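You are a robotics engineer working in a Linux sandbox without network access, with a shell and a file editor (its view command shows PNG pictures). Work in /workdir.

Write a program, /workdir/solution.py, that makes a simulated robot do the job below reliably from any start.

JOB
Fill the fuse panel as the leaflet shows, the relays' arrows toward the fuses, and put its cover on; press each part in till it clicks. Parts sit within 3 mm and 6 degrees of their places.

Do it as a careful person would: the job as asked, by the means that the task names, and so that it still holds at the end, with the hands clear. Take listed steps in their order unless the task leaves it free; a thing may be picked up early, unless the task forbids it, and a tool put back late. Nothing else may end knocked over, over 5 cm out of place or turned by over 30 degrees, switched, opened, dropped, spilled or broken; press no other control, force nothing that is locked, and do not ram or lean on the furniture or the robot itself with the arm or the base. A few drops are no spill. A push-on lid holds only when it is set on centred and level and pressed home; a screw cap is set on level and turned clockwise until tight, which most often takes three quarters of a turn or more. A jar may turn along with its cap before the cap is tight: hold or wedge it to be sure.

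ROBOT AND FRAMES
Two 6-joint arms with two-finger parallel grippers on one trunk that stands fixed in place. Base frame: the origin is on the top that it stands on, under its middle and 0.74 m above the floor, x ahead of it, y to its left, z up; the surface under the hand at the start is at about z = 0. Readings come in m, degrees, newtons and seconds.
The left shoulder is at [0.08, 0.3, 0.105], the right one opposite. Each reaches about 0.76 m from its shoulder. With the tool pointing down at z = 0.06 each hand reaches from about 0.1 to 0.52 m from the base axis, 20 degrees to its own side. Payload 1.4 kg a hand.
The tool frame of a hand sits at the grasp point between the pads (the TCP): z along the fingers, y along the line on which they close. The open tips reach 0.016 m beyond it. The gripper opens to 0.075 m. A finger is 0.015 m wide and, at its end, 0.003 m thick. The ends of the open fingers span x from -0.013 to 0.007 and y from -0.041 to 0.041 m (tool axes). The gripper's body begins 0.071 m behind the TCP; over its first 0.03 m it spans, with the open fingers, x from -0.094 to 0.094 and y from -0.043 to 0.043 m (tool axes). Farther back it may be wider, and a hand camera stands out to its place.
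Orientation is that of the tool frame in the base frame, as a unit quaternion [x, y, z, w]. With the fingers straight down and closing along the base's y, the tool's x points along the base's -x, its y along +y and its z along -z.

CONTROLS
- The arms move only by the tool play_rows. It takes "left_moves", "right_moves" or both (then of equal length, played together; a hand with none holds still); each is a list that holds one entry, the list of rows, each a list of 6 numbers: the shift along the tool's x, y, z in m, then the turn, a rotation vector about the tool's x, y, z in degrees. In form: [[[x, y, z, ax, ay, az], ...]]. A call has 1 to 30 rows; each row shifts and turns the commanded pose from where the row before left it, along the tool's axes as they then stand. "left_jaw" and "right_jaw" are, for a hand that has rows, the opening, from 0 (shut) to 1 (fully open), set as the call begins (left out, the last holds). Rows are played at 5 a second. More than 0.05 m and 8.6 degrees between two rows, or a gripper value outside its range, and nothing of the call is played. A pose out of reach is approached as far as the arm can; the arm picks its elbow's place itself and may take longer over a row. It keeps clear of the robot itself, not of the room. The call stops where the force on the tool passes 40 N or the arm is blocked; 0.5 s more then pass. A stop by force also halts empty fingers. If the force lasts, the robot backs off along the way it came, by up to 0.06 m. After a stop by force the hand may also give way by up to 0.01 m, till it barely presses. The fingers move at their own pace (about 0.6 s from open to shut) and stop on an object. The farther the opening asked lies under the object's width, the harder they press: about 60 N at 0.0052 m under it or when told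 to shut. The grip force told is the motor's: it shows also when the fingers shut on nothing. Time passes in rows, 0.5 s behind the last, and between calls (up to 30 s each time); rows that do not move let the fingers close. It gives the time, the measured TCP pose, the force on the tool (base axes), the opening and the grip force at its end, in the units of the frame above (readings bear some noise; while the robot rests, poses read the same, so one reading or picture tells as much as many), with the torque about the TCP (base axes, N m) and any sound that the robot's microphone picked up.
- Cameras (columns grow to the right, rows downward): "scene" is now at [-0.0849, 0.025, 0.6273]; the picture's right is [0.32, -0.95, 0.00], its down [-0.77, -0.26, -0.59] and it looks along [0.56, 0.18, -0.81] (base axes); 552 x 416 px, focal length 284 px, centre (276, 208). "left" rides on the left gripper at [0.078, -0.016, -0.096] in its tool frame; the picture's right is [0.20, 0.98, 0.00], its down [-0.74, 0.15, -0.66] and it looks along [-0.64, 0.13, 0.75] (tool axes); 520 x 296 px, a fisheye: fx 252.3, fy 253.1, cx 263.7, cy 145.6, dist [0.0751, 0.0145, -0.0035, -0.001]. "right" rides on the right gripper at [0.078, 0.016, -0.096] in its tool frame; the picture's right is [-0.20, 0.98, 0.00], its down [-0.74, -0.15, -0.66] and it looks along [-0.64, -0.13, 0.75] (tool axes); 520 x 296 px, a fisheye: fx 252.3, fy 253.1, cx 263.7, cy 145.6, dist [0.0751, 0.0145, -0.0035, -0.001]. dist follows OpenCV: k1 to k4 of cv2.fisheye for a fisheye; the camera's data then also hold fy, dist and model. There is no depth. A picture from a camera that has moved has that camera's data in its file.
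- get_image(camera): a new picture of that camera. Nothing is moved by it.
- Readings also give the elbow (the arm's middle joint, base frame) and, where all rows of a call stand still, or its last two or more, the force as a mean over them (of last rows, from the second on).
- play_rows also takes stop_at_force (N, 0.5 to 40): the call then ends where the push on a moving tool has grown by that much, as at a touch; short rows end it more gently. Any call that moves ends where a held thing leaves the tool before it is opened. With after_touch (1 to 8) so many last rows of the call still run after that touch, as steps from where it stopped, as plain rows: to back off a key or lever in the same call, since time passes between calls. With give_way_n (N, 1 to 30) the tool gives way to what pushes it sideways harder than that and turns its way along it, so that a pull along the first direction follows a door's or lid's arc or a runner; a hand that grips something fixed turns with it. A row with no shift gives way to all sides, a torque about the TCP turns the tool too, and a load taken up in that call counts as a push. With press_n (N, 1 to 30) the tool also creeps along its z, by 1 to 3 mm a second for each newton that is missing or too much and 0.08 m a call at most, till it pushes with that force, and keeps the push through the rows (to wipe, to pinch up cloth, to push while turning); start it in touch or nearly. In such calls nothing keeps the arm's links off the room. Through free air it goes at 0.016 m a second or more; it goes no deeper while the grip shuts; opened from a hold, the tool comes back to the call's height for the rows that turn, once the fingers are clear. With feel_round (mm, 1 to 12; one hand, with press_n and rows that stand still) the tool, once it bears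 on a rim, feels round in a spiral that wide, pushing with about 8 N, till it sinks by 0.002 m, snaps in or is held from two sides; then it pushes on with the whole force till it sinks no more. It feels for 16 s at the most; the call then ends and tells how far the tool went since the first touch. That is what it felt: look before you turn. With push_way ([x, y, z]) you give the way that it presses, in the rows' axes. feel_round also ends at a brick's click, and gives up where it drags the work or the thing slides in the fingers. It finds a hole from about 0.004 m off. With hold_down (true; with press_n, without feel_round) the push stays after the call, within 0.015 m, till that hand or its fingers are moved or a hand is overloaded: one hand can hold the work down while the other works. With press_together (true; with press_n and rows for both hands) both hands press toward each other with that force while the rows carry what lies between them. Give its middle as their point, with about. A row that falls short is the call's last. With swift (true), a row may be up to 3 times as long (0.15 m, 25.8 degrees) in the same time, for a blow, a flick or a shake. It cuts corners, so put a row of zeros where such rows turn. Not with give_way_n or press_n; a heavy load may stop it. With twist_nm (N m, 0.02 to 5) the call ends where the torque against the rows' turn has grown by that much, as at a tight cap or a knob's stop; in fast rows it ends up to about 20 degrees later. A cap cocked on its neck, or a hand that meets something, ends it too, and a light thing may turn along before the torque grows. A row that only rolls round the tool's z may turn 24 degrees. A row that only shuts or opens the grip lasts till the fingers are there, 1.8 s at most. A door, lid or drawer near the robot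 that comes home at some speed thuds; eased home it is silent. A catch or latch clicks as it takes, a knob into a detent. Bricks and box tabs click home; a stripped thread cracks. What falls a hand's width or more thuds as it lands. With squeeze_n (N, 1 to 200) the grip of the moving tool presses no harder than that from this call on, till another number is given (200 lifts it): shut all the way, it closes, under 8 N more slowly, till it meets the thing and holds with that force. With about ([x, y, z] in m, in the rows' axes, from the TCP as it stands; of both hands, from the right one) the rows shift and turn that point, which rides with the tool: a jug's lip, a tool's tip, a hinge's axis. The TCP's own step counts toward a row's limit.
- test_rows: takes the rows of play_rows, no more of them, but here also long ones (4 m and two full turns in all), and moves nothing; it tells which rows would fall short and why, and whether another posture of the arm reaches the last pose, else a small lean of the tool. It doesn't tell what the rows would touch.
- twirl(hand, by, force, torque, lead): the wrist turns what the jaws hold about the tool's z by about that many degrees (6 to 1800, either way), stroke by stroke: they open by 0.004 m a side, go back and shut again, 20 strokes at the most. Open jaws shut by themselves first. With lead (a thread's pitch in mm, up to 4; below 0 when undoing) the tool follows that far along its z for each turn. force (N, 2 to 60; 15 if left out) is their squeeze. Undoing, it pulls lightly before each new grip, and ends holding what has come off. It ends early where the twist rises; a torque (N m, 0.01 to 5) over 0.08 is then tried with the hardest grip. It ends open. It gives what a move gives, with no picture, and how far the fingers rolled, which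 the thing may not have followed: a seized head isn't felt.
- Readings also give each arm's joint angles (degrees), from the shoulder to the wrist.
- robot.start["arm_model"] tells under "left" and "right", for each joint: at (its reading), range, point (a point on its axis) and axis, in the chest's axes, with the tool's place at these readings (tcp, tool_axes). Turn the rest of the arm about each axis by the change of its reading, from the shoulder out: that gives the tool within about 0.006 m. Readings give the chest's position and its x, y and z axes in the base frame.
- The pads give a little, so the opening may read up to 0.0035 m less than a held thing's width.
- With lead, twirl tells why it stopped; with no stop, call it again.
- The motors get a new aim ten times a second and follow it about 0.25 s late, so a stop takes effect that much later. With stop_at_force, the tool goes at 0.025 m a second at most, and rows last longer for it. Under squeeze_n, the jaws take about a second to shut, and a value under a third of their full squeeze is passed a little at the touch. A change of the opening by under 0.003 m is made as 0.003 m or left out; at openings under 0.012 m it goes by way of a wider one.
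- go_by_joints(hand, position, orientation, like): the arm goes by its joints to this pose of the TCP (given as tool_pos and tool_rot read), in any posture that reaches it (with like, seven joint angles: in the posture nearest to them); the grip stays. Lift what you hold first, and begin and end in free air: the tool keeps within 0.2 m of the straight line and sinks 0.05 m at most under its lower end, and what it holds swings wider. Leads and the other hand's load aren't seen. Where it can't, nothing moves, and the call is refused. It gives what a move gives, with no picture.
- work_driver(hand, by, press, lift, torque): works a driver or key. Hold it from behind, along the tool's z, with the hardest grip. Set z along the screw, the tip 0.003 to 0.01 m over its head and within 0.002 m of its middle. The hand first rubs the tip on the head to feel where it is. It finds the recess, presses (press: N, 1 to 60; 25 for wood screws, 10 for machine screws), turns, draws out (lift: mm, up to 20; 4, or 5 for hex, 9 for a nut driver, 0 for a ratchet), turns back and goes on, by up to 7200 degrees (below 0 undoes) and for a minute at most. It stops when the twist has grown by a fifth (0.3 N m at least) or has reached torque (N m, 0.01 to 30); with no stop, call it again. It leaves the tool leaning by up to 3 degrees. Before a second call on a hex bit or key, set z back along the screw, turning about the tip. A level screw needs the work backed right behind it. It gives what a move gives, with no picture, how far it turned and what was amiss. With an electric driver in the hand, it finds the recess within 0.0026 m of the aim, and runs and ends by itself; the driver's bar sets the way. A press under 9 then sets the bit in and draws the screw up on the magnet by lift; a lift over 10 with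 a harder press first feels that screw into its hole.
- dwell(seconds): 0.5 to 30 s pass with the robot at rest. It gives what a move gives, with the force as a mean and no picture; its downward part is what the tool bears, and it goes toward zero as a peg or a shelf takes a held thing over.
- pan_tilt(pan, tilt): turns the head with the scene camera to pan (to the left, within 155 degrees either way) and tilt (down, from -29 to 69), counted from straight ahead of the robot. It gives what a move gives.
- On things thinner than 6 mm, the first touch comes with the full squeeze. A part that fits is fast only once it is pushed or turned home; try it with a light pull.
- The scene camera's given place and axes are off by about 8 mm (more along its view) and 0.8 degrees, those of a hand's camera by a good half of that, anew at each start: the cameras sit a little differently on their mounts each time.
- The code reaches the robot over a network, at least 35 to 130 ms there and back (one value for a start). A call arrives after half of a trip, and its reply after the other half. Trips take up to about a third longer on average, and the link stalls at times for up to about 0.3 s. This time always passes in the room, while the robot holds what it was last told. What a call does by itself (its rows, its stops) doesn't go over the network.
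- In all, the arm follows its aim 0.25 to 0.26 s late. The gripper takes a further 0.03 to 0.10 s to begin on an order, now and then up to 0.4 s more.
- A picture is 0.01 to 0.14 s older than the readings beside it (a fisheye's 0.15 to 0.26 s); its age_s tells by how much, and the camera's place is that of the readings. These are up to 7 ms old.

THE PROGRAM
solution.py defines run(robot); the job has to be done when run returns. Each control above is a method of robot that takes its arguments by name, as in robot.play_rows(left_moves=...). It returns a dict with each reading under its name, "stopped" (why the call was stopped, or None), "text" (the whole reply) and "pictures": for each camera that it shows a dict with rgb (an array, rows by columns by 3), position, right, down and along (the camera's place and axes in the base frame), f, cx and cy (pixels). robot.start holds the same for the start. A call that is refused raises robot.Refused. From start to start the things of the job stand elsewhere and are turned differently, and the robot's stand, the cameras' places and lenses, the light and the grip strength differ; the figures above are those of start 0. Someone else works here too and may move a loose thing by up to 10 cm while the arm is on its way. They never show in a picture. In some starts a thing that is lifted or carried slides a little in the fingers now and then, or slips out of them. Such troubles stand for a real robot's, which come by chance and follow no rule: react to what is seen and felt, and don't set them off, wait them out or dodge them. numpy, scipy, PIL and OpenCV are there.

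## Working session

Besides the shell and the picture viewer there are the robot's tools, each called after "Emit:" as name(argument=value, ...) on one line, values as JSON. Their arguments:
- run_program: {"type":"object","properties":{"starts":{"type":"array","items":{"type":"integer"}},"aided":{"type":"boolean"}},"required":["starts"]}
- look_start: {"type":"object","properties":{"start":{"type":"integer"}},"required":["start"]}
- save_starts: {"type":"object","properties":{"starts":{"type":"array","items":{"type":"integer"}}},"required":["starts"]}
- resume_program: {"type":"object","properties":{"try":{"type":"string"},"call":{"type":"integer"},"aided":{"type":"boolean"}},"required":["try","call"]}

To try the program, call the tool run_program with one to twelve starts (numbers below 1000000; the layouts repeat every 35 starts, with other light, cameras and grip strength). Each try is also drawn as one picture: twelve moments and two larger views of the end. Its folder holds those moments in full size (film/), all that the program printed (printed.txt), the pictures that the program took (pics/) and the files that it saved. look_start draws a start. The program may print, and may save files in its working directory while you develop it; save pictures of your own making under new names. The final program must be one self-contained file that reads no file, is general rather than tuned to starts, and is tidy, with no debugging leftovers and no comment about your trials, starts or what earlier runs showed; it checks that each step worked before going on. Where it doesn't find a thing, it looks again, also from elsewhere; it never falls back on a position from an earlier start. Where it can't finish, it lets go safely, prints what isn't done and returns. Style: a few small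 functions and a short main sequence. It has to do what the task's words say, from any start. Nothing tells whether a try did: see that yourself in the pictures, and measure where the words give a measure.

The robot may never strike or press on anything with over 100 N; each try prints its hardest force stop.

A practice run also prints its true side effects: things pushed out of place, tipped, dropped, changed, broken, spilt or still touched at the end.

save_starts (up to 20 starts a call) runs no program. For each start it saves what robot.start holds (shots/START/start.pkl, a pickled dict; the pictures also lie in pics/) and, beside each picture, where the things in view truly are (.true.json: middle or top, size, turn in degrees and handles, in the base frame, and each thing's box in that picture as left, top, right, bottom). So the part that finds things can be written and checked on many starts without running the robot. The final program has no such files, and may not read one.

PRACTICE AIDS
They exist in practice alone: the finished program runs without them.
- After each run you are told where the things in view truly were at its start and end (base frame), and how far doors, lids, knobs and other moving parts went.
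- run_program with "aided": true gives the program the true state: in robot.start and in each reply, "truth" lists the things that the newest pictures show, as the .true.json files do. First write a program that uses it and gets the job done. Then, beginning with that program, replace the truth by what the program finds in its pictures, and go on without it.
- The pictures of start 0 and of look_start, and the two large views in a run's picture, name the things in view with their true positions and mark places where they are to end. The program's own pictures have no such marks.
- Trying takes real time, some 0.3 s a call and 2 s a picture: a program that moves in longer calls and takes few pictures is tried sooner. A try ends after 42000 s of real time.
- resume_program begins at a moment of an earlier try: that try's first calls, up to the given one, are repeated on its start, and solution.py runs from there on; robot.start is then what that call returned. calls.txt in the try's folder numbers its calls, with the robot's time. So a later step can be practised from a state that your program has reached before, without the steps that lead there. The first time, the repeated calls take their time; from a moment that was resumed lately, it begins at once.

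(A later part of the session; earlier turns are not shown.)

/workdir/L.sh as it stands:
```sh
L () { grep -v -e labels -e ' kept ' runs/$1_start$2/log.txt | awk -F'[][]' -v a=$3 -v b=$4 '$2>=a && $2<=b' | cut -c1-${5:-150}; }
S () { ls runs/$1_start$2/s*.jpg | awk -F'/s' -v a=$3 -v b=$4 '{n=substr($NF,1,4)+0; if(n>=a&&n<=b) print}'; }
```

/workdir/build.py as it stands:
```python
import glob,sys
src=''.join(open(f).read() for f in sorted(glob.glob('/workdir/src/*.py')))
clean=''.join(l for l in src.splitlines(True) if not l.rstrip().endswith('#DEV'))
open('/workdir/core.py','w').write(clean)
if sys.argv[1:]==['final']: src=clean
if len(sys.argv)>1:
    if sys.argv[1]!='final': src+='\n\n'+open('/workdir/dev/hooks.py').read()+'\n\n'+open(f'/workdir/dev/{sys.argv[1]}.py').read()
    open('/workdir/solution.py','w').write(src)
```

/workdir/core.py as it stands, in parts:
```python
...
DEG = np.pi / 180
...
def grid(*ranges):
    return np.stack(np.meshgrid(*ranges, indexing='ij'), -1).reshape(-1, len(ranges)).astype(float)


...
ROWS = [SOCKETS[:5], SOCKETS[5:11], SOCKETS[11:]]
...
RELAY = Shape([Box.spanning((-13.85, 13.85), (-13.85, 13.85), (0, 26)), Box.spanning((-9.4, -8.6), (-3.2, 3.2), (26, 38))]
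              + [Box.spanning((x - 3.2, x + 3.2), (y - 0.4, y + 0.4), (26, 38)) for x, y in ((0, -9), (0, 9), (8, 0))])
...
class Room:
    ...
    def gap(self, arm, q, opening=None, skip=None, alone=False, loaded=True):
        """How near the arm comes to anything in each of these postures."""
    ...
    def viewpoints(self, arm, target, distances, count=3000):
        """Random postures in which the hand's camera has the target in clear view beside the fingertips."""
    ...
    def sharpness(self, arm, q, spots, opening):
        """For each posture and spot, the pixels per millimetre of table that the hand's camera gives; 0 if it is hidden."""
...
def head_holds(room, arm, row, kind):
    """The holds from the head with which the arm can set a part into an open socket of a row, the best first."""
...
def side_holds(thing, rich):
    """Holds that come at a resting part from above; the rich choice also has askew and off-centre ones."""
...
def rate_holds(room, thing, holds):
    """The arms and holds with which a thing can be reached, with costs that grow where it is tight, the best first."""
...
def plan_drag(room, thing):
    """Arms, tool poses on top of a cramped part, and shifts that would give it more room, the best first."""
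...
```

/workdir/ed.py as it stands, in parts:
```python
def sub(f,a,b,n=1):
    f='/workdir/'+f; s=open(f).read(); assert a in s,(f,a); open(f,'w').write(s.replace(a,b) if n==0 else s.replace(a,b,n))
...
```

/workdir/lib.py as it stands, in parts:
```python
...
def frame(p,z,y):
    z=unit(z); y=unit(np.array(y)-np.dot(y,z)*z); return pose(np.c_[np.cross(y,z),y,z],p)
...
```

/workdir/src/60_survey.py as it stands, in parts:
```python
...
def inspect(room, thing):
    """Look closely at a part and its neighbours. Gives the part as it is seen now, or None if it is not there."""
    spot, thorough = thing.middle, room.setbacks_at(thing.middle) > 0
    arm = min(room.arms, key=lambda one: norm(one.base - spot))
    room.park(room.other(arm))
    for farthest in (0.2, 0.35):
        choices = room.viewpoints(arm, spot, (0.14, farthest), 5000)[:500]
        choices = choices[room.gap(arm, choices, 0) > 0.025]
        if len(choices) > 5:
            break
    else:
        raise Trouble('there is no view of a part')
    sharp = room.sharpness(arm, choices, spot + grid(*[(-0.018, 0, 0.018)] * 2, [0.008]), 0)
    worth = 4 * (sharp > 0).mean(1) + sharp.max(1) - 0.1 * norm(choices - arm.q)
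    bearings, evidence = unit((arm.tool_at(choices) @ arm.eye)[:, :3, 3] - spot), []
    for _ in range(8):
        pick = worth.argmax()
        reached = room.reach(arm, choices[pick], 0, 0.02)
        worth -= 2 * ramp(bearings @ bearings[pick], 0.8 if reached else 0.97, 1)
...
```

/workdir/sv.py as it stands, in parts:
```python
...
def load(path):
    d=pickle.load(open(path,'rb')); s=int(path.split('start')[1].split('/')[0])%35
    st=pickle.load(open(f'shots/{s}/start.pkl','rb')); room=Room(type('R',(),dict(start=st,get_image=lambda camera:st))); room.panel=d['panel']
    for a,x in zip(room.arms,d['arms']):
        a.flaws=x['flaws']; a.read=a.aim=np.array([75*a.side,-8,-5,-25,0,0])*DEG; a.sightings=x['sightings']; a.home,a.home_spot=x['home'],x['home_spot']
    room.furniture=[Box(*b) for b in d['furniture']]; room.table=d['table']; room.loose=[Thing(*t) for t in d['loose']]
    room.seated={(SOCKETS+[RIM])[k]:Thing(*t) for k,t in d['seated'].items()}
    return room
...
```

```bash
cd /workdir && cat src/40_arm.py | sed -n 1,140p; cat > t80.py <<'E'
from sv import *
room=load('runs/049_start67/k3.state')
thing=[t for t in room.loose if t.shape is RELAY][0]; spot=thing.middle
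print([a.base for a in room.arms], thing.frame[:3,:3].round(2))
for arm in room.arms:
  for far in (0.2,0.35):
    c=room.viewpoints(arm,spot,(0.14,far),5000)
    g=room.gap(arm,c,0) if len(c) else np.zeros(0)
    print(arm.name,far,len(c),(g>0.025).sum(),(g>0.015).sum())
takers = {arm: head_holds(room, arm, ROWS[0], 'grey') for arm in room.arms}
t=time.time(); r=rate_holds(room,thing,side_holds(thing,True)); print(len(r),[(round(c,2),a.name,int(np.arccos(-(thing.frame@h.frame)[2,2])/DEG)) for c,a,h in r[:8]],time.time()-t)
print(len(plan_drag(room,thing)))
E
python3 t80.py
```

```text
# ---------------------------------------------------------------- the arms

JOINT_AXES = (Z, Y, Y, Y, X, Z)
LINKS = np.array([[0, 0, 0], [20, 0, 105], [0, 0, 264], [245, 0, 60], [0, 0, -74], [0, 0, 0]]) * MM
FLANGE = pose([-44 * MM, 0, -166.3 * MM], np.diag([-1., 1, -1]))
JOINT_RANGE = np.array([[-145, -85, -85, -175, -85, -115], [170, 115, 83, -5, 85, 115]]) * DEG
FRICTION = np.array([0.3, 1.0, 0.8, 0.68, 0.67, 0.6]) * DEG
STIFFNESS = np.array([80, 80, 80, 10, 10, 10])
BACKLASH = np.array([0.16, 0.06, 0, 0.02, 0.08, 0.08]) * DEG
# What is to be learnt of an arm: joint offsets, sag, joint scale errors, and the shifts of its camera and its base.
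FLAW_GUESS = np.r_[np.zeros(6), np.array([0, 0.02, 0.18, 0.34, 0.3, 0.15]) * DEG, np.repeat([0, -0.003], 3), np.zeros(9)]
FLAW_SPREAD = np.r_[np.array([0.7, 0.7, 0.7, 2.2, 1.7, 2.5, 0.01, 0.04, 0.05, 0.08, 0.25, 0.15]) * DEG, np.full(6, 0.004),
                    np.array([3.5, 3.5, 7]) * MM, np.full(3, 0.4 * DEG), np.array([12, 8, 6]) * MM]
HOME_SAG = np.array([3, 0, -3.5]) * MM
FULL_OPENING = 75 * MM
TIP = 16 * MM
COVER_WEIGHT = 3.3


class Arm:
    """One arm. Joint angles named q are true ones; read, aim and sent (the aim plus the burden) are in the motors' own terms."""

    def __init__(self, robot, name):
        self.robot, self.name = robot, name
        self.side = 1 if name == 'left' else -1
        axes = np.array([[0.2 * self.side, 0.98, 0], [-0.74, 0.15 * self.side, -0.66], [-0.64, 0.13 * self.side, 0.75]])
        self.mount = pose([0.078, -0.016 * self.side, -0.096], Rotation.from_matrix(axes.T).as_matrix())
        self.flaws, self.sightings = FLAW_GUESS.copy(), []
        self.load, self.width, self.tables, self.heard = None, 0, [], ''
        self.lens = robot.get_image(camera=name)['pictures'][name]
        self.note(robot.start)
        self.aim = self.sent = self.read
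        self.anchored = False
        self.home, self.home_spot = self.read, robot.start[name + '_tool_pos'] + HOME_SAG

    @property
    def base(self):
        return np.array([0.06, 0.3 * self.side, 0]) + self.flaws[24:]

    def chain(self, q):
        """The frames of the six joints and of the tool."""
        frames = [pose(self.base)]
        for j, (link, axis) in enumerate(zip(LINKS, JOINT_AXES)):
            frames.append(frames[-1] @ pose(link, turn(axis, q[..., j])))
        return frames[1:] + [frames[-1] @ FLANGE]

    def tool_at(self, q):
        return self.chain(q)[-1]

    def solve(self, tool):
        """Joint angles for tool poses, and how far they stay from the joints' ends (below 0: out of reach)."""
        wrist = tool @ inv(FLANGE)
        spot = wrist[..., :3, 3] - self.base
        q1 = heading(spot)
        rest = turn(Z, -q1) @ wrist[..., :3, :3]
        pitch = wrap(np.arctan2(rest[..., 0, 2], rest[..., 2, 2]) + 0.5) - 0.5
        q5 = -np.arcsin(np.clip(rest[..., 1, 2], -1, 1))
        q6 = np.arctan2(rest[..., 1, 0], rest[..., 1, 1])
        out = norm(spot[..., :2]) - LINKS[1, 0] - LINKS[4, 2] * np.sin(pitch)
        up = spot[..., 2] - LINKS[1, 2] - LINKS[4, 2] * np.cos(pitch)
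        upper, fore = LINKS[2, 2], norm(LINKS[3])
        cosine = (out ** 2 + up ** 2 - upper ** 2 - fore ** 2) / (2 * upper * fore)
        bend = np.arccos(np.clip(cosine, -1, 1))
        q2 = np.arctan2(out, up) - np.arctan2(fore * np.sin(bend), upper + fore * np.cos(bend))
        q3 = bend - np.arctan2(LINKS[3, 0], LINKS[3, 2])
        q = np.stack([q1, q2, q3, pitch - q2 - q3, q5, q6], -1)
        room = np.minimum(q - JOINT_RANGE[0], JOINT_RANGE[1] - q).min(-1)
        return q, np.minimum(room, np.minimum(bend - 15 * DEG, (norm(spot[..., :2]) - 0.07) * 5))

    def weight_torques(self, q):
        frames = self.chain(q)
        masses = ((frames[2][..., :3, 3], 1.2, 2), (frames[3][..., :3, 3], 1.0, 3),
                  (place(frames[6], [[0, 0, -0.1]])[..., 0, :], 1.0, 6))
        return np.stack([sum(mass * (np.cross(spot - frames[j][..., :3, 3], -9.8 * Z) * (frames[j][..., :3, :3] @ axis)).sum(-1)
                             for spot, mass, borne_by in masses if j < borne_by)
                         for j, axis in enumerate(JOINT_AXES)], -1)

    def misreading(self, q, way, flaws):
        """By how much the true joint angles exceed the read ones."""
        return (flaws[..., :6] + flaws[..., 6:12] * self.weight_torques(q)
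                + flaws[..., 12:18] * (q - JOINT_RANGE.mean(0)) - BACKLASH * way)

    def tool_with(self, flaws, read, way):
        return pose(flaws[..., 24:] - self.flaws[24:]) @ self.tool_at(read + self.misreading(read, way, flaws))

    def as_read(self, q, way):
        return q - self.misreading(q - self.flaws[:6], way, self.flaws)

    @property
    def way(self):
        """The side on which each joint leans against its friction."""
        return np.tanh((self.aim - self.read) / 0.003)

    @property
    def q(self):
        return self.read + self.misreading(self.read, self.way, self.flaws)

    @property
    def tool(self):
        return self.tool_at(self.q)

    @property
    def eye(self):
        """The camera's pose in the tool frame."""
        return self.mount @ twist(self.flaws[18:24])

    def note(self, reply):
        self.reply, self.heard = reply, self.heard + reply['text']
        axes = Rotation.from_quat(reply[self.name + '_tool_rot']).as_matrix()
        self.read = self.solve(pose(reply[self.name + '_tool_pos'] + self.flaws[24:], axes))[0]
        self.opening = reply[self.name + '_opening']

    def look(self):
        view = View(self.robot.get_image(camera=self.name)['pictures'][self.name], self.tool @ self.eye)
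        self.tables += [colour for colour in [table_colour(view)] if colour is not None]
        view.table = np.median(self.tables[-25:] or [150 * TABLE_TONE], 0)
        return view

    def anchor(self):
        """Make the commanded pose known, by a joint move to where the arm already is; tell whether that worked."""
        aim, sent = self.read, self.read + self.burden(self.read)
        tool = pose(-self.flaws[24:]) @ self.tool_at(sent)
        try:
            self.note(self.robot.go_by_joints(hand=self.name, position=tool[:3, 3].tolist(), like=self.reply[self.name + '_joint angles'],
                                              orientation=Rotation.from_matrix(tool[:3, :3]).as_quat().tolist()))
        except self.robot.Refused:
            log('NOANCHOR', self.name)  #DEV
            return False
        self.aim, self.sent, self.anchored = aim, sent, True
        return True

    def rows(self, aims):
        tools = self.tool_at(aims)
        return untwist(inv(tools[:-1]) @ tools[1:]) / np.repeat([1, DEG], 3)

    def objection(self, path, onward):
        """What the robot itself says against a path and a few postures after it, such as meeting its body; empty if nothing."""
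        some = np.unique(np.linspace(0, len(path) - 1, 30 - len(onward)).round().astype(int))
[array([ 0.1,  0.3, -0. ]), array([ 0.1, -0.3, -0. ])] [[-0.  -1.  -0.2]
 [ 0.  -0.2  1. ]
 [-1.   0.   0. ]]
left 0.2 151 0 2
left 0.35 186 30 37
right 0.2 2076 13 102
right 0.35 591 5 29
21 [(np.float64(5.93), 'right', 20), (np.float64(6.55), 'right', 20), (np.float64(7.54), 'right', 20), (np.float64(8.34), 'right', 20), (np.float64(8.58), 'right', 20), (np.float64(8.87), 'right', 20), (np.float64(9.39), 'right', 20), (np.float64(9.6), 'right', 20)] 0.4420807361602783
0
```

```bash
cd /workdir && cat > e.py <<'E'
from ed import *
sub('src/60_survey.py','''    for farthest in (0.2, 0.35):
        choices = room.viewpoints(arm, spot, (0.14, farthest), 5000)[:500]
        choices = choices[room.gap(arm, choices, 0) > 0.025]
        if len(choices) > 5:
            break
''','''    for farthest, wanted in ((0.2, 0.025), (0.35, 0.025), (0.25, 0.015), (0.4, 0.01)):
        choices = room.viewpoints(arm, spot, (0.14, farthest), 5000)[:500]
        choices = choices[room.gap(arm, choices, 0) > wanted]
        if len(choices) > 8:
            break
''')
E
cat ed.py; python3 e.py; python3 build.py d1; grep kept runs/049_start67/log.txt | head; cat >> t80.py <<'E'
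arm=room.arms[1]
for farthest, wanted in ((0.2, 0.025), (0.35, 0.025), (0.25, 0.015), (0.4, 0.01)):
    c=room.viewpoints(arm,spot,(0.14,farthest),5000)[:500]; c=c[room.gap(arm,c,0)>wanted]
    if len(c): sharp = room.sharpness(arm, c, spot + grid(*[(-0.018, 0, 0.018)] * 2, [0.008]), 0); print(farthest,wanted,len(c),((sharp>0).mean(1)==1).sum())
E
python3 t80.py | tail -4
```

```text
def sub(f,a,b,n=1):
    f='/workdir/'+f; s=open(f).read(); assert a in s,(f,a); open(f,'w').write(s.replace(a,b) if n==0 else s.replace(a,b,n))
def func(f,name,new):
    """replace a top-level function"""
    import re
    f='/workdir/'+f; s=open(f).read(); m=re.search(r'^def '+name+r'\(.*?(?=^\n\n\S|\Z)',s,re.S|re.M); assert m,name
    open(f,'w').write(s[:m.start()]+new.lstrip('\n')+s[m.end():])
def meth(f,name,new):
    import re
    f='/workdir/'+f; s=open(f).read(); m=re.search(r'^    def '+name+r'\(.*?(?=^\n    (?:def|@)|^\n\n\S|\Z)',s,re.S|re.M); assert m,name
    open(f,'w').write(s[:m.start()]+new.lstrip('\n')+s[m.end():])
[199] kept k t 363.5
[292] kept i0 t 575.4
[317] kept k1 t 611.6
[401] kept i1 t 845.6
[426] kept k2 t 883.5
[521] kept i2 t 1087.2
[544] kept k3 t 1123.6
[674] kept i3 t 1413.3
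[699] kept k4 t 1454.5
0.2 0.025 5 1
0.35 0.025 3 0
0.25 0.015 23 1
0.4 0.01 33 2
```

```bash
cd /workdir && echo '{"n":1,"tries":6,"cover":0}' > dev/cfg.json; ls states | grep '^1123'
```

```text
1123.5_0.151_0.152
1123.5_0.376_0.141
1123.6_0.151_0.383
1123.7_0.137_0.382
```

Emit:
resume_program(try="049_start67", call=544)

```text
start 67: the program ran to its end; ended at 1353 s after 116 calls; force stops 0; side effects: none; picture: runs/051_start67/film.png
truly, at the start (base frame, m): fifty amp fuse middle [0.477, 0.175, 0.005], turned 152.0 degrees; thirty amp fuse middle [0.141, 0.018, 0.005], turned -44.0 degrees; twenty amp fuse middle [0.357, 0.143, 0.005], turned 61.0 degrees; sixty amp fuse middle [0.312, 0.477, 0.005], turned -67.0 degrees; forty amp fuse middle [0.261, 0.148, 0.005], turned -22.0 degrees; thirty amp fuse middle [0.432, 0.283, 0.005], turned -144.0 degrees; twenty amp fuse middle [0.487, 0.014, 0.005], turned 61.0 degrees; sixty amp fuse middle [0.394, 0.427, 0.005], turned 87.0 degrees; fifty amp fuse middle [0.153, 0.199, 0.005], turned -103.0 degrees; twenty amp fuse middle [0.417, 0.183, 0.005], turned 79.0 degrees; forty amp fuse middle [0.178, 0.094, 0.005], turned -151.0 degrees; thirty amp fuse middle [0.212, 0.39, 0.005], turned -179.0 degrees; grey relay middle [0.167, -0.16, 0.014], turned -106.0 degrees; white relay middle [0.441, -0.053, 0.014], turned 149.0 degrees; grey relay middle [0.335, -0.15, 0.014], turned 3.0 degrees; white relay middle [0.223, -0.098, 0.014], turned 81.0 degrees
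truly, at the end (base frame, m): fifty amp fuse middle [0.477, 0.175, 0.005], turned 152.0 degrees; thirty amp fuse middle [0.141, 0.018, 0.005], turned -44.0 degrees; twenty amp fuse middle [0.357, 0.143, 0.005], turned 61.0 degrees; sixty amp fuse middle [0.312, 0.477, 0.005], turned -67.0 degrees; forty amp fuse middle [0.261, 0.148, 0.005], turned -22.0 degrees; thirty amp fuse middle [0.432, 0.283, 0.005], turned -144.0 degrees; twenty amp fuse middle [0.511, -0.026, 0.005], turned 57.0 degrees; sixty amp fuse middle [0.394, 0.427, 0.005], turned 87.0 degrees; fifty amp fuse middle [0.153, 0.199, 0.005], turned -103.0 degrees; twenty amp fuse middle [0.417, 0.183, 0.005], turned 79.0 degrees; forty amp fuse middle [0.178, 0.094, 0.005], turned -151.0 degrees; thirty amp fuse middle [0.212, 0.39, 0.005], turned -179.0 degrees; grey relay middle [0.383, -0.042, 0.041], turned -90.0 degrees; white relay middle [0.507, 0.032, 0.014], turned 39.0 degrees; grey relay middle [0.383, 0.0, 0.042], turned -90.0 degrees; grey relay middle [0.383, 0.083, 0.042], turned -90.0 degrees
```

```bash
cd /workdir && . ./L.sh && L 051 67 0 2000 200; ls runs/051_start67/pics | head -20
```

```text
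[8] inspected grey [139.5 -350.3 13.8] [0.0 1.0 0.0] 0.86 1132.4
[16] pre grey right 0 tilt 20 open 34.7 q 0.84 cost 3.13
[21] down [-2.3 2.0 -1.0]
[23] no offer [-0.0 -1.0 0.3]
[29] laid [172.2 -86.8 12.5]
[41] inspected grey [172.4 -86.5 14.2] [0.0 1.0 0.0] 0.81 1206.3
[48] pre grey right 0 tilt 0 open 43.7 q 0.99 cost 0.03
[54] down [-0.8 0.2 -1.8]
[60] load [0.8 -0.7 -0.1 -0.8 0.1 -0.2] 0.95
[65] offered [-1.6 4.8 -2.0 0.1 -0.4 -0.4] 1.26 lean 19 [191.0 -2.2 108.2]
[65] print 0.3 grey
[72] load [-0.2 -0.2 0.2 0.3 0.1 -0.1] 0.86
[77] offered [0.8 -3.7 -0.2 0.5 0.1 1.8] 1.12 lean 19 [277.1 -71.6 105.5]
[77] print 0.25 grey
[90] insert left 2 axis 1
[95] load [-1.3 -0.3 -0.6 -0.2 -1.0 -0.0] 1.02
[98] gauge [14.9 1.8 -17.8] shift -0.22
[106] rub 0.0 [0.0 -0.5 -6.8]
[108] TEXT play_rows  heard: snap
[108] pressed True 18 F 18.2 1340.8
[109] eased 3.14 [-0.3 0.9 2.0]
[110] home [0.2 -0.3 -0.6]
[113] check [-0.1 -0.2 0.9] 1.02
[113] === seated 4 cpu 62
[116] END 4 1353.0 cpu 63 MB 165
596_right.json
596_right.png
597_left.json
597_left.png
598_right.json
598_right.png
604_right.json
604_right.png
613_right.json
613_right.png
634_right.json
634_right.png
638_right.json
638_right.png
646_right.json
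646_right.png
658_right.json
658_right.png
663_left.json
663_left.png
```

```bash
cd /workdir && echo '{"n":18,"tries":12,"cover":1}' > dev/cfg.json; cp -r src src_051; cat build.py; python3 build.py final; wc solution.py; python3 -m pyflakes solution.py 2>&1 | head; sed -n 1,510p solution.py
```

```text
import glob,sys
src=''.join(open(f).read() for f in sorted(glob.glob('/workdir/src/*.py')))
clean=''.join(l for l in src.splitlines(True) if not l.rstrip().endswith('#DEV'))
open('/workdir/core.py','w').write(clean)
if sys.argv[1:]==['final']: src=clean
if len(sys.argv)>1:
    if sys.argv[1]!='final': src+='\n\n'+open('/workdir/dev/hooks.py').read()+'\n\n'+open(f'/workdir/dev/{sys.argv[1]}.py').read()
    open('/workdir/solution.py','w').write(src)
  2027  13432 103292 solution.py
python3.13: No module named pyflakes
"""Fill the fuse panel as the leaflet shows and put its cover on."""
import contextlib
import itertools
import re
from dataclasses import dataclass

import cv2
import numpy as np
from scipy.spatial.transform import Rotation

MM = 0.001
DEG = np.pi / 180
X, Y, Z = np.eye(3)
STEP_UNITS = np.repeat([MM, DEG], 3)


class Trouble(Exception):
    """A step did not work out; the message says which."""


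class OutOfReach(Trouble):
    """An arm cannot take a posture."""


class Stopped(Trouble):
    """The robot has stopped a move."""


# ---------------------------------------------------------------- poses and boxes

def turn(axis, angle):
    """Rotation matrices about a fixed unit axis."""
    k = np.cross(np.eye(3), axis)
    angle = np.asarray(angle, float)[..., None, None]
    return np.eye(3) + np.sin(angle) * k + (1 - np.cos(angle)) * (k @ k)


def pose(position=(0, 0, 0), axes=np.eye(3)):
    position, axes = np.asarray(position, float), np.asarray(axes, float)
    out = np.zeros(np.broadcast_shapes(position.shape[:-1], axes.shape[:-2]) + (4, 4))
    out[..., :3, :3], out[..., :3, 3], out[..., 3, 3] = axes, position, 1
    return out


def spin(axis, angle):
    return pose(axes=turn(axis, angle))


def twist(step):
    """The pose of a shift and a rotation vector, given as six numbers."""
    step = np.asarray(step, float)
    axes = Rotation.from_rotvec(step[..., 3:].reshape(-1, 3)).as_matrix()
    return pose(step[..., :3], axes.reshape(step.shape[:-1] + (3, 3)))


def untwist(frame):
    turns = Rotation.from_matrix(frame[..., :3, :3].reshape(-1, 3, 3)).as_rotvec()
    return np.concatenate([frame[..., :3, 3], turns.reshape(frame.shape[:-2] + (3,))], -1)


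def inv(frame):
    axes = np.swapaxes(frame[..., :3, :3], -1, -2)
    return pose(-(axes @ frame[..., :3, 3:])[..., 0], axes)


def place(frame, points):
    """Points (n, 3) given in one or many frames, as seen from outside."""
    return np.asarray(points, float) @ np.swapaxes(frame[..., :3, :3], -1, -2) + frame[..., None, :3, 3]


def norm(vectors):
    return np.linalg.norm(vectors, axis=-1)


def unit(vectors):
    vectors = np.asarray(vectors, float)
    return vectors / (norm(vectors)[..., None] + 1e-12)


def wrap(angle):
    return (angle + np.pi) % (2 * np.pi) - np.pi


def heading(vector):
    return np.arctan2(vector[..., 1], vector[..., 0])


def angle_between(first, second):
    return np.arccos(np.clip(((first[:3, :3] * second[:3, :3]).sum() - 1) / 2, -1, 1))


def grid(*ranges):
    return np.stack(np.meshgrid(*ranges, indexing='ij'), -1).reshape(-1, len(ranges)).astype(float)


@dataclass
class Box:
    frame: np.ndarray
    half: np.ndarray

    @staticmethod
    def spanning(xs, ys, zs):
        """The box between these limits, given in millimetres."""
        limits = np.array([xs, ys, zs], float) * MM
        return Box(pose(limits.mean(1)), np.ptp(limits, axis=1) / 2)

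    def at(self, frame):
        return Box(frame @ self.frame, self.half)

    def corners(self):
        return place(self.frame, grid(*[(-1, 1)] * 3) * self.half)

    def distance(self, points):
        out = np.abs((points - self.frame[:3, 3]) @ self.frame[:3, :3]) - self.half
        return norm(np.maximum(out, 0)) + np.minimum(out.max(-1), 0)


def fit(residuals, guess, steps, rounds=6):
    """Gauss-Newton; residuals maps many parameter vectors at once to rows of errors."""
    guess = np.array(guess, float)
    for _ in range(rounds):
        errors = residuals(guess + np.r_[[np.zeros(len(guess))], np.diag(steps)])
        weight = (1 + (errors[0] / 2) ** 2) ** -0.5
        slopes = (errors[1:] - errors[0]).T * weight[:, None]
        guess -= np.linalg.lstsq(slopes, errors[0] * weight, rcond=None)[0] * steps
    return guess


# ---------------------------------------------------------------- pictures

class View:
    """A picture together with the best known pose of its camera."""

    def __init__(self, picture, frame=None):
        self.rgb = np.asarray(picture['rgb'], np.uint8)
        self.focal = np.array([picture['f'], picture.get('fy', picture['f'])])
        self.centre = np.array([picture['cx'], picture['cy']])
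        self.dist = picture.get('dist')
        if frame is None:
            axes = np.array([picture['right'], picture['down'], picture['along']]).T
            frame = pose(picture['position'], Rotation.from_matrix(axes).as_matrix())
        self.frame = frame

    def stretch(self, angle):
        return 1 + angle ** 2 * np.polyval(self.dist[::-1], angle ** 2)

    def project(self, local):
        if self.dist is None:
            return local[..., :2] / np.maximum(local[..., 2:], 1e-3) * self.focal + self.centre
        radius = norm(local[..., :2])[..., None] + 1e-12
        angle = np.minimum(np.arctan2(radius, local[..., 2:]), 1.5)
        return local[..., :2] / radius * angle * self.stretch(angle) * self.focal + self.centre

    def pixels(self, points):
        return self.project((points - self.frame[:3, 3]) @ self.frame[:3, :3])

    def rays(self, pixels):
        flat = (np.asarray(pixels, float) - self.centre) / self.focal
        depth = np.ones(flat.shape[:-1] + (1,))
        if self.dist is not None:
            angle = bent = norm(flat)[..., None] + 1e-12
            for _ in range(10):
                angle = bent / self.stretch(angle)
            flat, depth = flat / bent * np.sin(angle), np.cos(angle)
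        return unit(np.concatenate([flat, depth], -1)) @ self.frame[:3, :3].T

    def on_level(self, pixels, height):
        rays = self.rays(pixels)
        return self.frame[:3, 3] + rays * (height - self.frame[2, 3]) / np.minimum(rays[..., 2:], -1e-3)

    def shows(self, pixels, margin=0):
        return ((pixels >= margin) & (pixels <= np.array(self.rgb.shape[1::-1]) - 1 - margin)).all(-1)

    def flatten(self, image, frame, half, step):
        """The plane z = 0 of a frame as a map: rows run along its x, columns along its y."""
        xs, ys = (np.arange(-round(h / step), round(h / step) + 1) * step for h in half)
        spots = self.pixels(place(frame, grid(xs, ys, [0]))).reshape(len(xs), len(ys), 2)
        return cv2.remap(np.float32(image), spots.astype(np.float32), None, cv2.INTER_CUBIC)


def peak(scores):
    """The best score of a match and its offset from the middle, in fractions of cells."""
    cell = np.array(np.unravel_index(scores.argmax(), scores.shape))
    if (cell == 0).any() or (cell == np.array(scores.shape) - 1).any():
        return 0, np.zeros(2)
    i, j = cell
    fine = [(a - c) / (2 * (a - 2 * b + c) - 1e-9) for a, b, c in (scores[i - 1:i + 2, j], scores[i, j - 1:j + 2])]
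    return scores[i, j], cell + fine - (np.array(scores.shape) - 1) / 2


# ---------------------------------------------------------------- the panel

PANEL_TOP = 40 * MM
# The leaflet's rows in the order of its steps, each from left to right.
RELAY_ROW = ['grey', 'white', 'grey', 'grey', 'white']
FUSE_ROWS = [['red', 'green', 'yellow', 'blue', 'orange', 'green'],
             ['yellow', 'blue', 'red', 'yellow', 'orange', 'green']]
RATING = {'grey': 40, 'white': 20, 'yellow': 20, 'green': 30, 'orange': 40, 'red': 50, 'blue': 60}
LABEL_STEP = 0.25 * MM


@dataclass(eq=False)
class Socket:
    kind: str
    mouth: np.ndarray


# The panel's frame lies on its top amid the middle row, with x toward the relays and y to the left.
SOCKETS = [Socket(kind, np.array([x, pitch * ((len(row) - 1) / 2 - i), 0]) * MM)
           for row, x, pitch in zip([RELAY_ROW] + FUSE_ROWS, (52, 0, -52), (42, 30, 30))
           for i, kind in enumerate(row)]
ROWS = [SOCKETS[:5], SOCKETS[5:11], SOCKETS[11:]]
RIM = Socket('cover', -4.6 * MM * X)
LABELS = np.array([socket.mouth - 23 * MM * X for socket in SOCKETS])


def label_print(rating):
    """The rating as it is printed before a socket, in the layout of View.flatten."""
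    sheet = np.zeros((49, 105), np.float32)
    for sign, (left, right) in zip(f'{rating}A', ((12, 35), (37, 60), (62, 93))):
        glyph = cv2.putText(np.zeros((240, 240), np.uint8), sign, (40, 200), cv2.FONT_HERSHEY_SIMPLEX, 7, 255, 36)
        x, y, width, height = cv2.boundingRect(glyph)
        sheet[8:41, left:right] = cv2.resize(glyph[y:y + height, x:x + width], (right - left, 33), interpolation=cv2.INTER_AREA)
    return cv2.GaussianBlur(sheet, (0, 0), 2.2)[::-1, ::-1].copy()


PRINTS = [label_print(RATING[socket.kind]) for socket in SOCKETS]


def match_labels(view, frame, reach, scales=(1,)):
    """Search the plane around a frame for the pattern of all labels; gives score, frame and scale."""
    half, cells = np.add(reach, 140), 2 * np.array(reach) + 1
    light = view.flatten(view.rgb[..., :2].mean(-1), frame, half * MM, MM)
    light += np.float32(3) * np.sin(np.arange(light.shape[1], dtype=np.float32) * 2)
    votes = {}
    for socket, sheet in zip(SOCKETS, PRINTS):
        if RATING[socket.kind] not in votes:
            sheet = cv2.GaussianBlur(np.pad(sheet, 4), (0, 0), 3)[::4, ::4].copy()
            scores = np.pad(cv2.matchTemplate(light, sheet, cv2.TM_CCOEFF_NORMED), (np.array([sheet.shape] * 2).T - 1) // 2)
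            votes[RATING[socket.kind]] = cv2.blur(cv2.dilate(np.maximum(scores - 0.3, 0), np.ones((5, 5))), (3, 3))
    best = (-1, frame, 1)
    for yaw, scale in itertools.product(np.arange(-12, 13, 1.5) * DEG, scales):
        corners = np.round(scale * LABELS @ turn(Z, -yaw) / MM).astype(int)[:, :2] + 140
        total = sum(votes[RATING[socket.kind]][i:i + cells[0], j:j + cells[1]] for socket, (i, j) in zip(SOCKETS, corners))
        score, shift = peak(total)
        if score > best[0]:
            best = (score, frame @ pose([*shift * MM, 0], turn(Z, yaw)), scale)
    return best


def read_labels(view, panel, reach, least):
    """The labels that are recognised near their expected places, and their pixels."""
    light, found, spots = view.rgb[..., :2].mean(-1), [], []
    for i, (label, sheet) in enumerate(zip(LABELS, PRINTS)):
        frame = panel @ pose(label)
        if view.shows(view.pixels(place(frame, grid((-5, 5), (-11, 11), [0]) * MM))).all():
            patch = view.flatten(light, frame, np.array(sheet.shape) // 2 * LABEL_STEP + reach, LABEL_STEP)
            score, shift = peak(cv2.matchTemplate(patch, sheet, cv2.TM_CCOEFF_NORMED))
            if score > least:
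                found.append(i)
                spots.append(view.pixels(place(frame, [[*shift * LABEL_STEP, 0]]))[0])
    return np.array(found, int), np.array(spots)


def fit_labels(view, panel):
    """Correct the view's pose by the labels; gives how many of them agree with it."""
    for reach, least in ((8 * MM, 0.66), (4 * MM, 0.7), (2 * MM, 0.8)):
        found, spots = read_labels(view, panel, reach, least)
        if len(found) < 4:
            return 0
        points, start = place(panel, LABELS[found]), view.frame

        def misses(steps):
            errors = view.project(place(inv(start @ twist(steps)), points)) - spots
            return np.concatenate([errors.reshape(len(steps), -1) / 0.2, steps / np.repeat([6 * MM, 2 * DEG], 3)], 1)

        view.frame = start @ twist(fit(misses, np.zeros(6), np.full(6, 1e-5), 10))
    good = found[norm(view.pixels(points) - spots) < 0.6]
    return len(good) if len(good) >= max(5, 0.7 * len(found)) and np.ptp(LABELS[good, 0]) > 0 else 0


def sight_panel(view, panel, rough):
    """Place a view by the panel's labels, and tell whether that worked. A rough pose is searched more widely."""
    guesses = [view.frame]
    if rough:
        _, seen, scale = match_labels(view, panel, (60, 60), np.arange(0.82, 1.19, 0.04))
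        local = inv(seen) @ view.frame
        guesses += [panel @ pose(local[:3, 3] / scale + row * 52 * MM * X, local[:3, :3]) for row in (0, -1, 1)]
    best, most = view.frame, 8 if rough else 0
    for view.frame in guesses:
        count = fit_labels(view, panel)
        if count > most:
            best, most = view.frame, count
    view.frame = best
    return best is not guesses[0]


# ---------------------------------------------------------------- the parts and how they look

TABLE_TONE = np.array([1.085, 1, 0.83])
TONES = {'red': (1.17, 0.24, 0.22), 'orange': (1.39, 0.7, 0.24), 'yellow': (1.4, 1.17, 0.22),
         'green': (0.27, 0.91, 0.48), 'blue': (0.26, 0.54, 1.13)}


class Shape:
    """Boxes, the first of them the body, with points on their edges and on the body's faces."""

    def __init__(self, boxes):
        self.boxes = boxes
        self.half = boxes[0].half
        self.length = max(box.corners()[:, 2].max() for box in boxes)
        self.hull = np.concatenate([place(box.frame, grid(*[np.linspace(-h, h, 2 + int(h / 0.016)) for h in box.half])) for box in boxes])
        edges, faces = [], []
        for box, (i, j, k), (u, v) in itertools.product(boxes, ((0, 1, 2), (1, 2, 0), (2, 0, 1)), grid((-1, 1), (-1, 1))):
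            along, first, second = np.eye(3)[[i, j, k]] * [[1], [u], [v]]
            count = min(round(box.half[i] / (1.8 * MM)), 12)
            for share in (np.arange(count) + 0.5) / max(count, 1) * 2 - 1:
                spot = box.frame[:3, 3] + (share * along + first + second) * box.half
                edges.append((spot, along, first, second, [box is boxes[0]] * 3))
            if box is boxes[0]:
                faces += [(box.frame[:3, 3] + (side * along + 0.6 * (first + second)) * box.half, side * along) for side in (-1, 1)]
        self.edges, self.faces = np.swapaxes(np.array(edges, float), 0, 1), np.swapaxes(np.array(faces), 0, 1)


# A part's frame lies in the middle of its head, with z toward the blades. A relay's arrow points along x.
FUSE = Shape([Box.spanning((-4.45, 4.45), (-14.6, 14.6), (0, 21.6))]
             + [Box.spanning((-0.4, 0.4), (y - 4, y + 4), (21.6, 34.3)) for y in (-8.1, 8.1)])
RELAY = Shape([Box.spanning((-13.85, 13.85), (-13.85, 13.85), (0, 26)), Box.spanning((-9.4, -8.6), (-3.2, 3.2), (26, 38))]
              + [Box.spanning((x - 3.2, x + 3.2), (y - 0.4, y + 0.4), (26, 38)) for x, y in ((0, -9), (0, 9), (8, 0))])
# Points of a relay's arrow, for each of the four ways that it may point.
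ARROWS = place(spin(Z, np.arange(4) * 90 * DEG), np.array([[6, 0, 0], [4.5, -1.5, 0], [4.5, 1.5, 0], [8, 0, 0]]) * MM).reshape(-1, 3)
COVER = Shape([Box.spanning((-84.7, 84.7), (-109.7, 109.7), (24.5, 54.7)), Box.spanning((-5.5, 5.5), (-29.5, 29.5), (0, 23))])
SHAPES = {**dict.fromkeys(TONES, FUSE), **dict.fromkeys(RELAY_ROW, RELAY), 'cover': COVER,
          'fuse tray': Shape([Box.spanning((-60, 60), (-95.5, 95.5), (0, 18))]),
          'relay tray': Shape([Box.spanning((-21.5, 21.5), (-125, 125), (0, 18))])}
HEAD_UP = spin(Y, np.pi)


@dataclass(eq=False)
class Thing:
    kind: str
    frame: np.ndarray
    likeness: float = 0
    score: float = 0

    @property
    def shape(self):
        return SHAPES[self.kind]

    @property
    def boxes(self):
        return [box.at(self.frame) for box in self.shape.boxes]

    @property
    def middle(self):
        return self.boxes[0].frame[:3, 3]


def entry(box, origins, rays):
    """How far each ray runs before it enters the box, in units of its own length; infinite if it misses."""
    starts, steps = (origins - box.frame[:3, 3]) @ box.frame[:3, :3], rays @ box.frame[:3, :3] + 1e-12
    near = ((-np.sign(steps) * box.half - starts) / steps).max(-1)
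    far = ((np.sign(steps) * box.half - starts) / steps).min(-1)
    return np.where((far > near) & (near > 0), near, np.inf)


def sample(image, pixels):
    flat = pixels.reshape(-1, pixels.shape[-2], 2).astype(np.float32)
    return cv2.remap(image, flat, None, cv2.INTER_LINEAR).reshape(pixels.shape[:-1] + image.shape[2:])


def ramp(values, low, high):
    return np.clip((values - low) / (high - low), 0, 1)


def table_colour(view):
    """The colour of the bare table in a view, or None if too little of it shows."""
    pixels = view.pixels(grid(np.arange(0, 0.55, 0.008), np.arange(-0.6, 0.6, 0.008), [0]))
    colours = np.float32(sample(view.rgb, pixels[None])[0])
    red, green, blue = np.log(colours + 1).T
    colours = colours[(np.abs(red - green - 0.13) < 0.11) & (np.abs(blue - green + 0.26) < 0.13) & (green > 4) & (red < 5.5)]
    return np.median(colours[colours[:, 1] >= np.median(colours[:, 1])], 0) if len(colours) > 60 else None


def depth_map(view, boxes):
    """For each pixel, how far away the nearest of these boxes is."""
    height, width = view.rgb.shape[:2]
    eye, rays = view.frame[:3, 3], view.rays(grid(range(0, height, 2), range(0, width, 2))[:, ::-1] + 0.5)
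    depth = np.full(len(rays), 9, np.float32)
    for box in boxes:
        middle = box.frame[:3, 3] - eye
        spare = middle @ middle - box.half @ box.half
        near = rays @ middle > (np.sqrt(spare) if spare > 0 else -9)
        depth[near] = np.minimum(depth[near], entry(box, eye, rays[near]))
    return depth.reshape(height // 2, -1).repeat(2, 0).repeat(2, 1)


class Evidence:
    """What a view tells about things: its edges, its colours, and what hides them."""

    def __init__(self, view, screens=()):
        self.view, self.eye = view, view.frame[:3, 3]
        tones = np.log(cv2.GaussianBlur(np.float32(view.rgb), (0, 0), 0.7) + 15)
        dx, dy = (cv2.Sobel(tones, cv2.CV_32F, *order, scale=1 / 8) for order in ((1, 0), (0, 1)))
        dx, dy = (np.dstack([d.mean(-1), 2 * (d - d.mean(-1, keepdims=True))]) for d in (dx, dy))
        self.slopes = np.dstack([(dx * dx - dy * dy).sum(-1), 2 * (dx * dy).sum(-1)])
        known = depth_map(view, screens)
        self.depth = np.minimum(known, cv2.erode(depth_map(view, view.screens), np.ones((5, 5))))
        tones = cv2.GaussianBlur(np.float32(view.rgb / view.table * TABLE_TONE), (0, 0), 0.8)
        light = tones.mean(-1)
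        chroma = (tones - light[..., None]) / (np.minimum(light, 1)[..., None] + 0.03)
        hues = {name: unit(tone - np.mean(tone)) for name, tone in {**TONES, 'table': TABLE_TONE}.items()}
        shares = {name: chroma @ np.float32(hue) for name, hue in hues.items()}
        warmth, strongest = shares.pop('table') / np.maximum(light, 1), np.max(list(shares.values()), 0)
        maps = {name: ramp(share - max(hues[name] @ TABLE_TONE, 0), 0.11, 0.26) * (share == strongest) for name, share in shares.items()}
        plain = (1 - ramp(warmth, 0.08, 0.14)) * (1 - sum(maps.values()))
        pale = plain * np.where(cv2.erode(known, np.ones((7, 7))) < 9, ramp(light, 0.55, 0.75), ramp(light, 0.1, 0.25))
        maps.update(bare=1 - plain - sum(maps.values()), plain=plain, pale=pale, light=light / 2)
        self.maps = {name: np.uint8(255 * values.clip(0, 1)) for name, values in maps.items()}
        self.maps.update(dict.fromkeys(RELAY_ROW, self.maps['pale']))

    def read(self, name, pixels):
        return sample(self.maps.get(name, self.maps['plain']), pixels) / np.float32(255)

    def in_sight(self, points):
        pixels = self.view.pixels(points)
        return pixels, sample(self.depth, pixels.round()) > norm(points - self.eye) - 2 * MM

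    def support(self, thing, frames):
        """For each frame: how well the edges and colours in sight are met, and how much of the thing shows."""
        spots, along, first, second, body = thing.shape.edges
        eyes, body = place(inv(frames), [self.eye]), body[:, 0] > 0
        facing = [((eyes - spots) * side).sum(-1) > 0 for side in (first, second)]
        outline = facing[0] ^ facing[1]
        weights = np.where(outline, 1, 0.5 * facing[0] * body)
        weights[:, ~body] *= np.isinf(entry(thing.shape.boxes[0], spots[~body], eyes - spots[~body]))
        pixels, seen = self.in_sight(place(frames, spots))
        run = self.view.pixels(place(frames, spots + along * MM)) - pixels
        weights *= seen * np.minimum(norm(run), 2) / 2
        (u, v), slopes = np.moveaxis(unit(run), -1, 0), sample(self.slopes, pixels)
        strength = np.sqrt(np.maximum(slopes[..., 0] * (v * v - u * u) - slopes[..., 1] * 2 * u * v, 0))
        met = strength / (strength + 0.05) + 0.5 * np.minimum(strength, 0.5)
        outward = np.where(facing[0], 2.5, -2.5)[..., None] * np.stack([-v, u], -1) * (np.cross(first, second) * along).sum(-1)[:, None]
        inside, outside = (self.read(thing.kind, pixels + side * outward) for side in (-1, 1))
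        met += 0.4 * np.where(body, outline * (inside - outside), outline * (self.read('plain', pixels) - 0.5))
        spots, outward = thing.shape.faces
        pixels, seen = self.in_sight(place(frames, spots))
        share = seen * np.maximum((unit(eyes - spots) * outward).sum(-1), 0)
        likeness = (self.read(thing.kind, pixels) * share).sum(-1) / (share.sum(-1) + 0.1)
        total = ((met + 0.3 * (likeness[:, None] - 0.5)) * weights).sum(-1)
        if thing.shape is RELAY:
            pixels, seen = self.in_sight(place(frames, ARROWS))
            total += 2 * (seen * self.read('red', pixels)).reshape(-1, 4, 4).sum(-1).max(-1) * (eyes[:, 0, 2] < 0)
        return total, weights.sum(-1)


def agreement(evidence, thing, frames):
    """How well the thing in each of these frames explains the views."""
    met, weight = np.sum([one.support(thing, frames) for one in evidence], 0)
    return met - 0.5 * weight


def likeness(evidence, thing):
    """About 1 where the thing is plainly seen in its frame, and under a half where it is not."""
    met, weight = np.sum([one.support(thing, thing.frame[None]) for one in evidence], 0)
    return met[0] / (weight[0] + 2)


def displaced(thing, frame, steps, axes):
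    """The frames that a thing takes by steps (mm and degrees) along and about axes through its middle."""
    middle = pose(thing.shape.boxes[0].frame[:3, 3], frame[:3, :3].T @ axes)
    return frame @ middle @ twist(steps * STEP_UNITS) @ inv(middle)


def refine(evidence, thing, frame, spread, axes=np.eye(3), rounds=12, count=120, start=None):
    """The best frame near the given one, and its score. The spread is in mm and degrees, along and about the axes.
    With a start, given in units of the spread, only its close surroundings are searched."""
    random, free = np.random.default_rng(0), np.flatnonzero(spread)
    mean, cloud = np.zeros(len(free)), np.eye(len(free))
    if start is not None:
        mean, cloud = start[free], np.diag(np.minimum(1.5 / np.take(spread, free), 1) ** 2)
    for _ in range(rounds):
        draws = mean + random.normal(0, 1, (count, len(free))) @ np.linalg.cholesky(cloud).T
        frames = displaced(thing, frame, draws @ np.diag(spread)[free], axes)
        scores = agreement(evidence, thing, frames) - 0.25 * (draws ** 2).sum(1)
        elite = draws[np.argsort(-scores)[:count // 10]]
        cloud = 0.25 * cloud + 0.75 * (elite - mean).T @ (elite - mean) / len(elite) + 1e-6 * np.eye(len(free))
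        mean = elite.mean(0)
    return frames[scores.argmax()], scores.max()


def locate(evidence, thing, spread, axes=np.eye(3)):
    """The best frame within a wide spread around a thing's own, refined from the best of many trials."""
    draws, fits = np.random.default_rng(0).normal(0, 1.25, (4000, 6)) * np.where(np.array(spread) > 2, 1, 0), []
    frames = displaced(thing, thing.frame, draws * spread, axes)
    scores = np.concatenate([agreement(evidence, thing, some) for some in np.split(frames, 4)]) - 0.25 * (draws ** 2).sum(1)
    for _ in range(4):
        best = scores.argmax()
        fits.append(refine(evidence, thing, thing.frame, spread, axes, start=draws[best]))
        scores -= 9 * (norm(frames[:, :3, 3] - frames[best, :3, 3]) < 2.5 * MM)
    return max(fits, key=lambda found: found[1])[0]


# ---------------------------------------------------------------- the arms

JOINT_AXES = (Z, Y, Y, Y, X, Z)
LINKS = np.array([[0, 0, 0], [20, 0, 105], [0, 0, 264], [245, 0, 60], [0, 0, -74], [0, 0, 0]]) * MM
FLANGE = pose([-44 * MM, 0, -166.3 * MM], np.diag([-1., 1, -1]))
JOINT_RANGE = np.array([[-145, -85, -85, -175, -85, -115], [170, 115, 83, -5, 85, 115]]) * DEG
FRICTION = np.array([0.3, 1.0, 0.8, 0.68, 0.67, 0.6]) * DEG
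```

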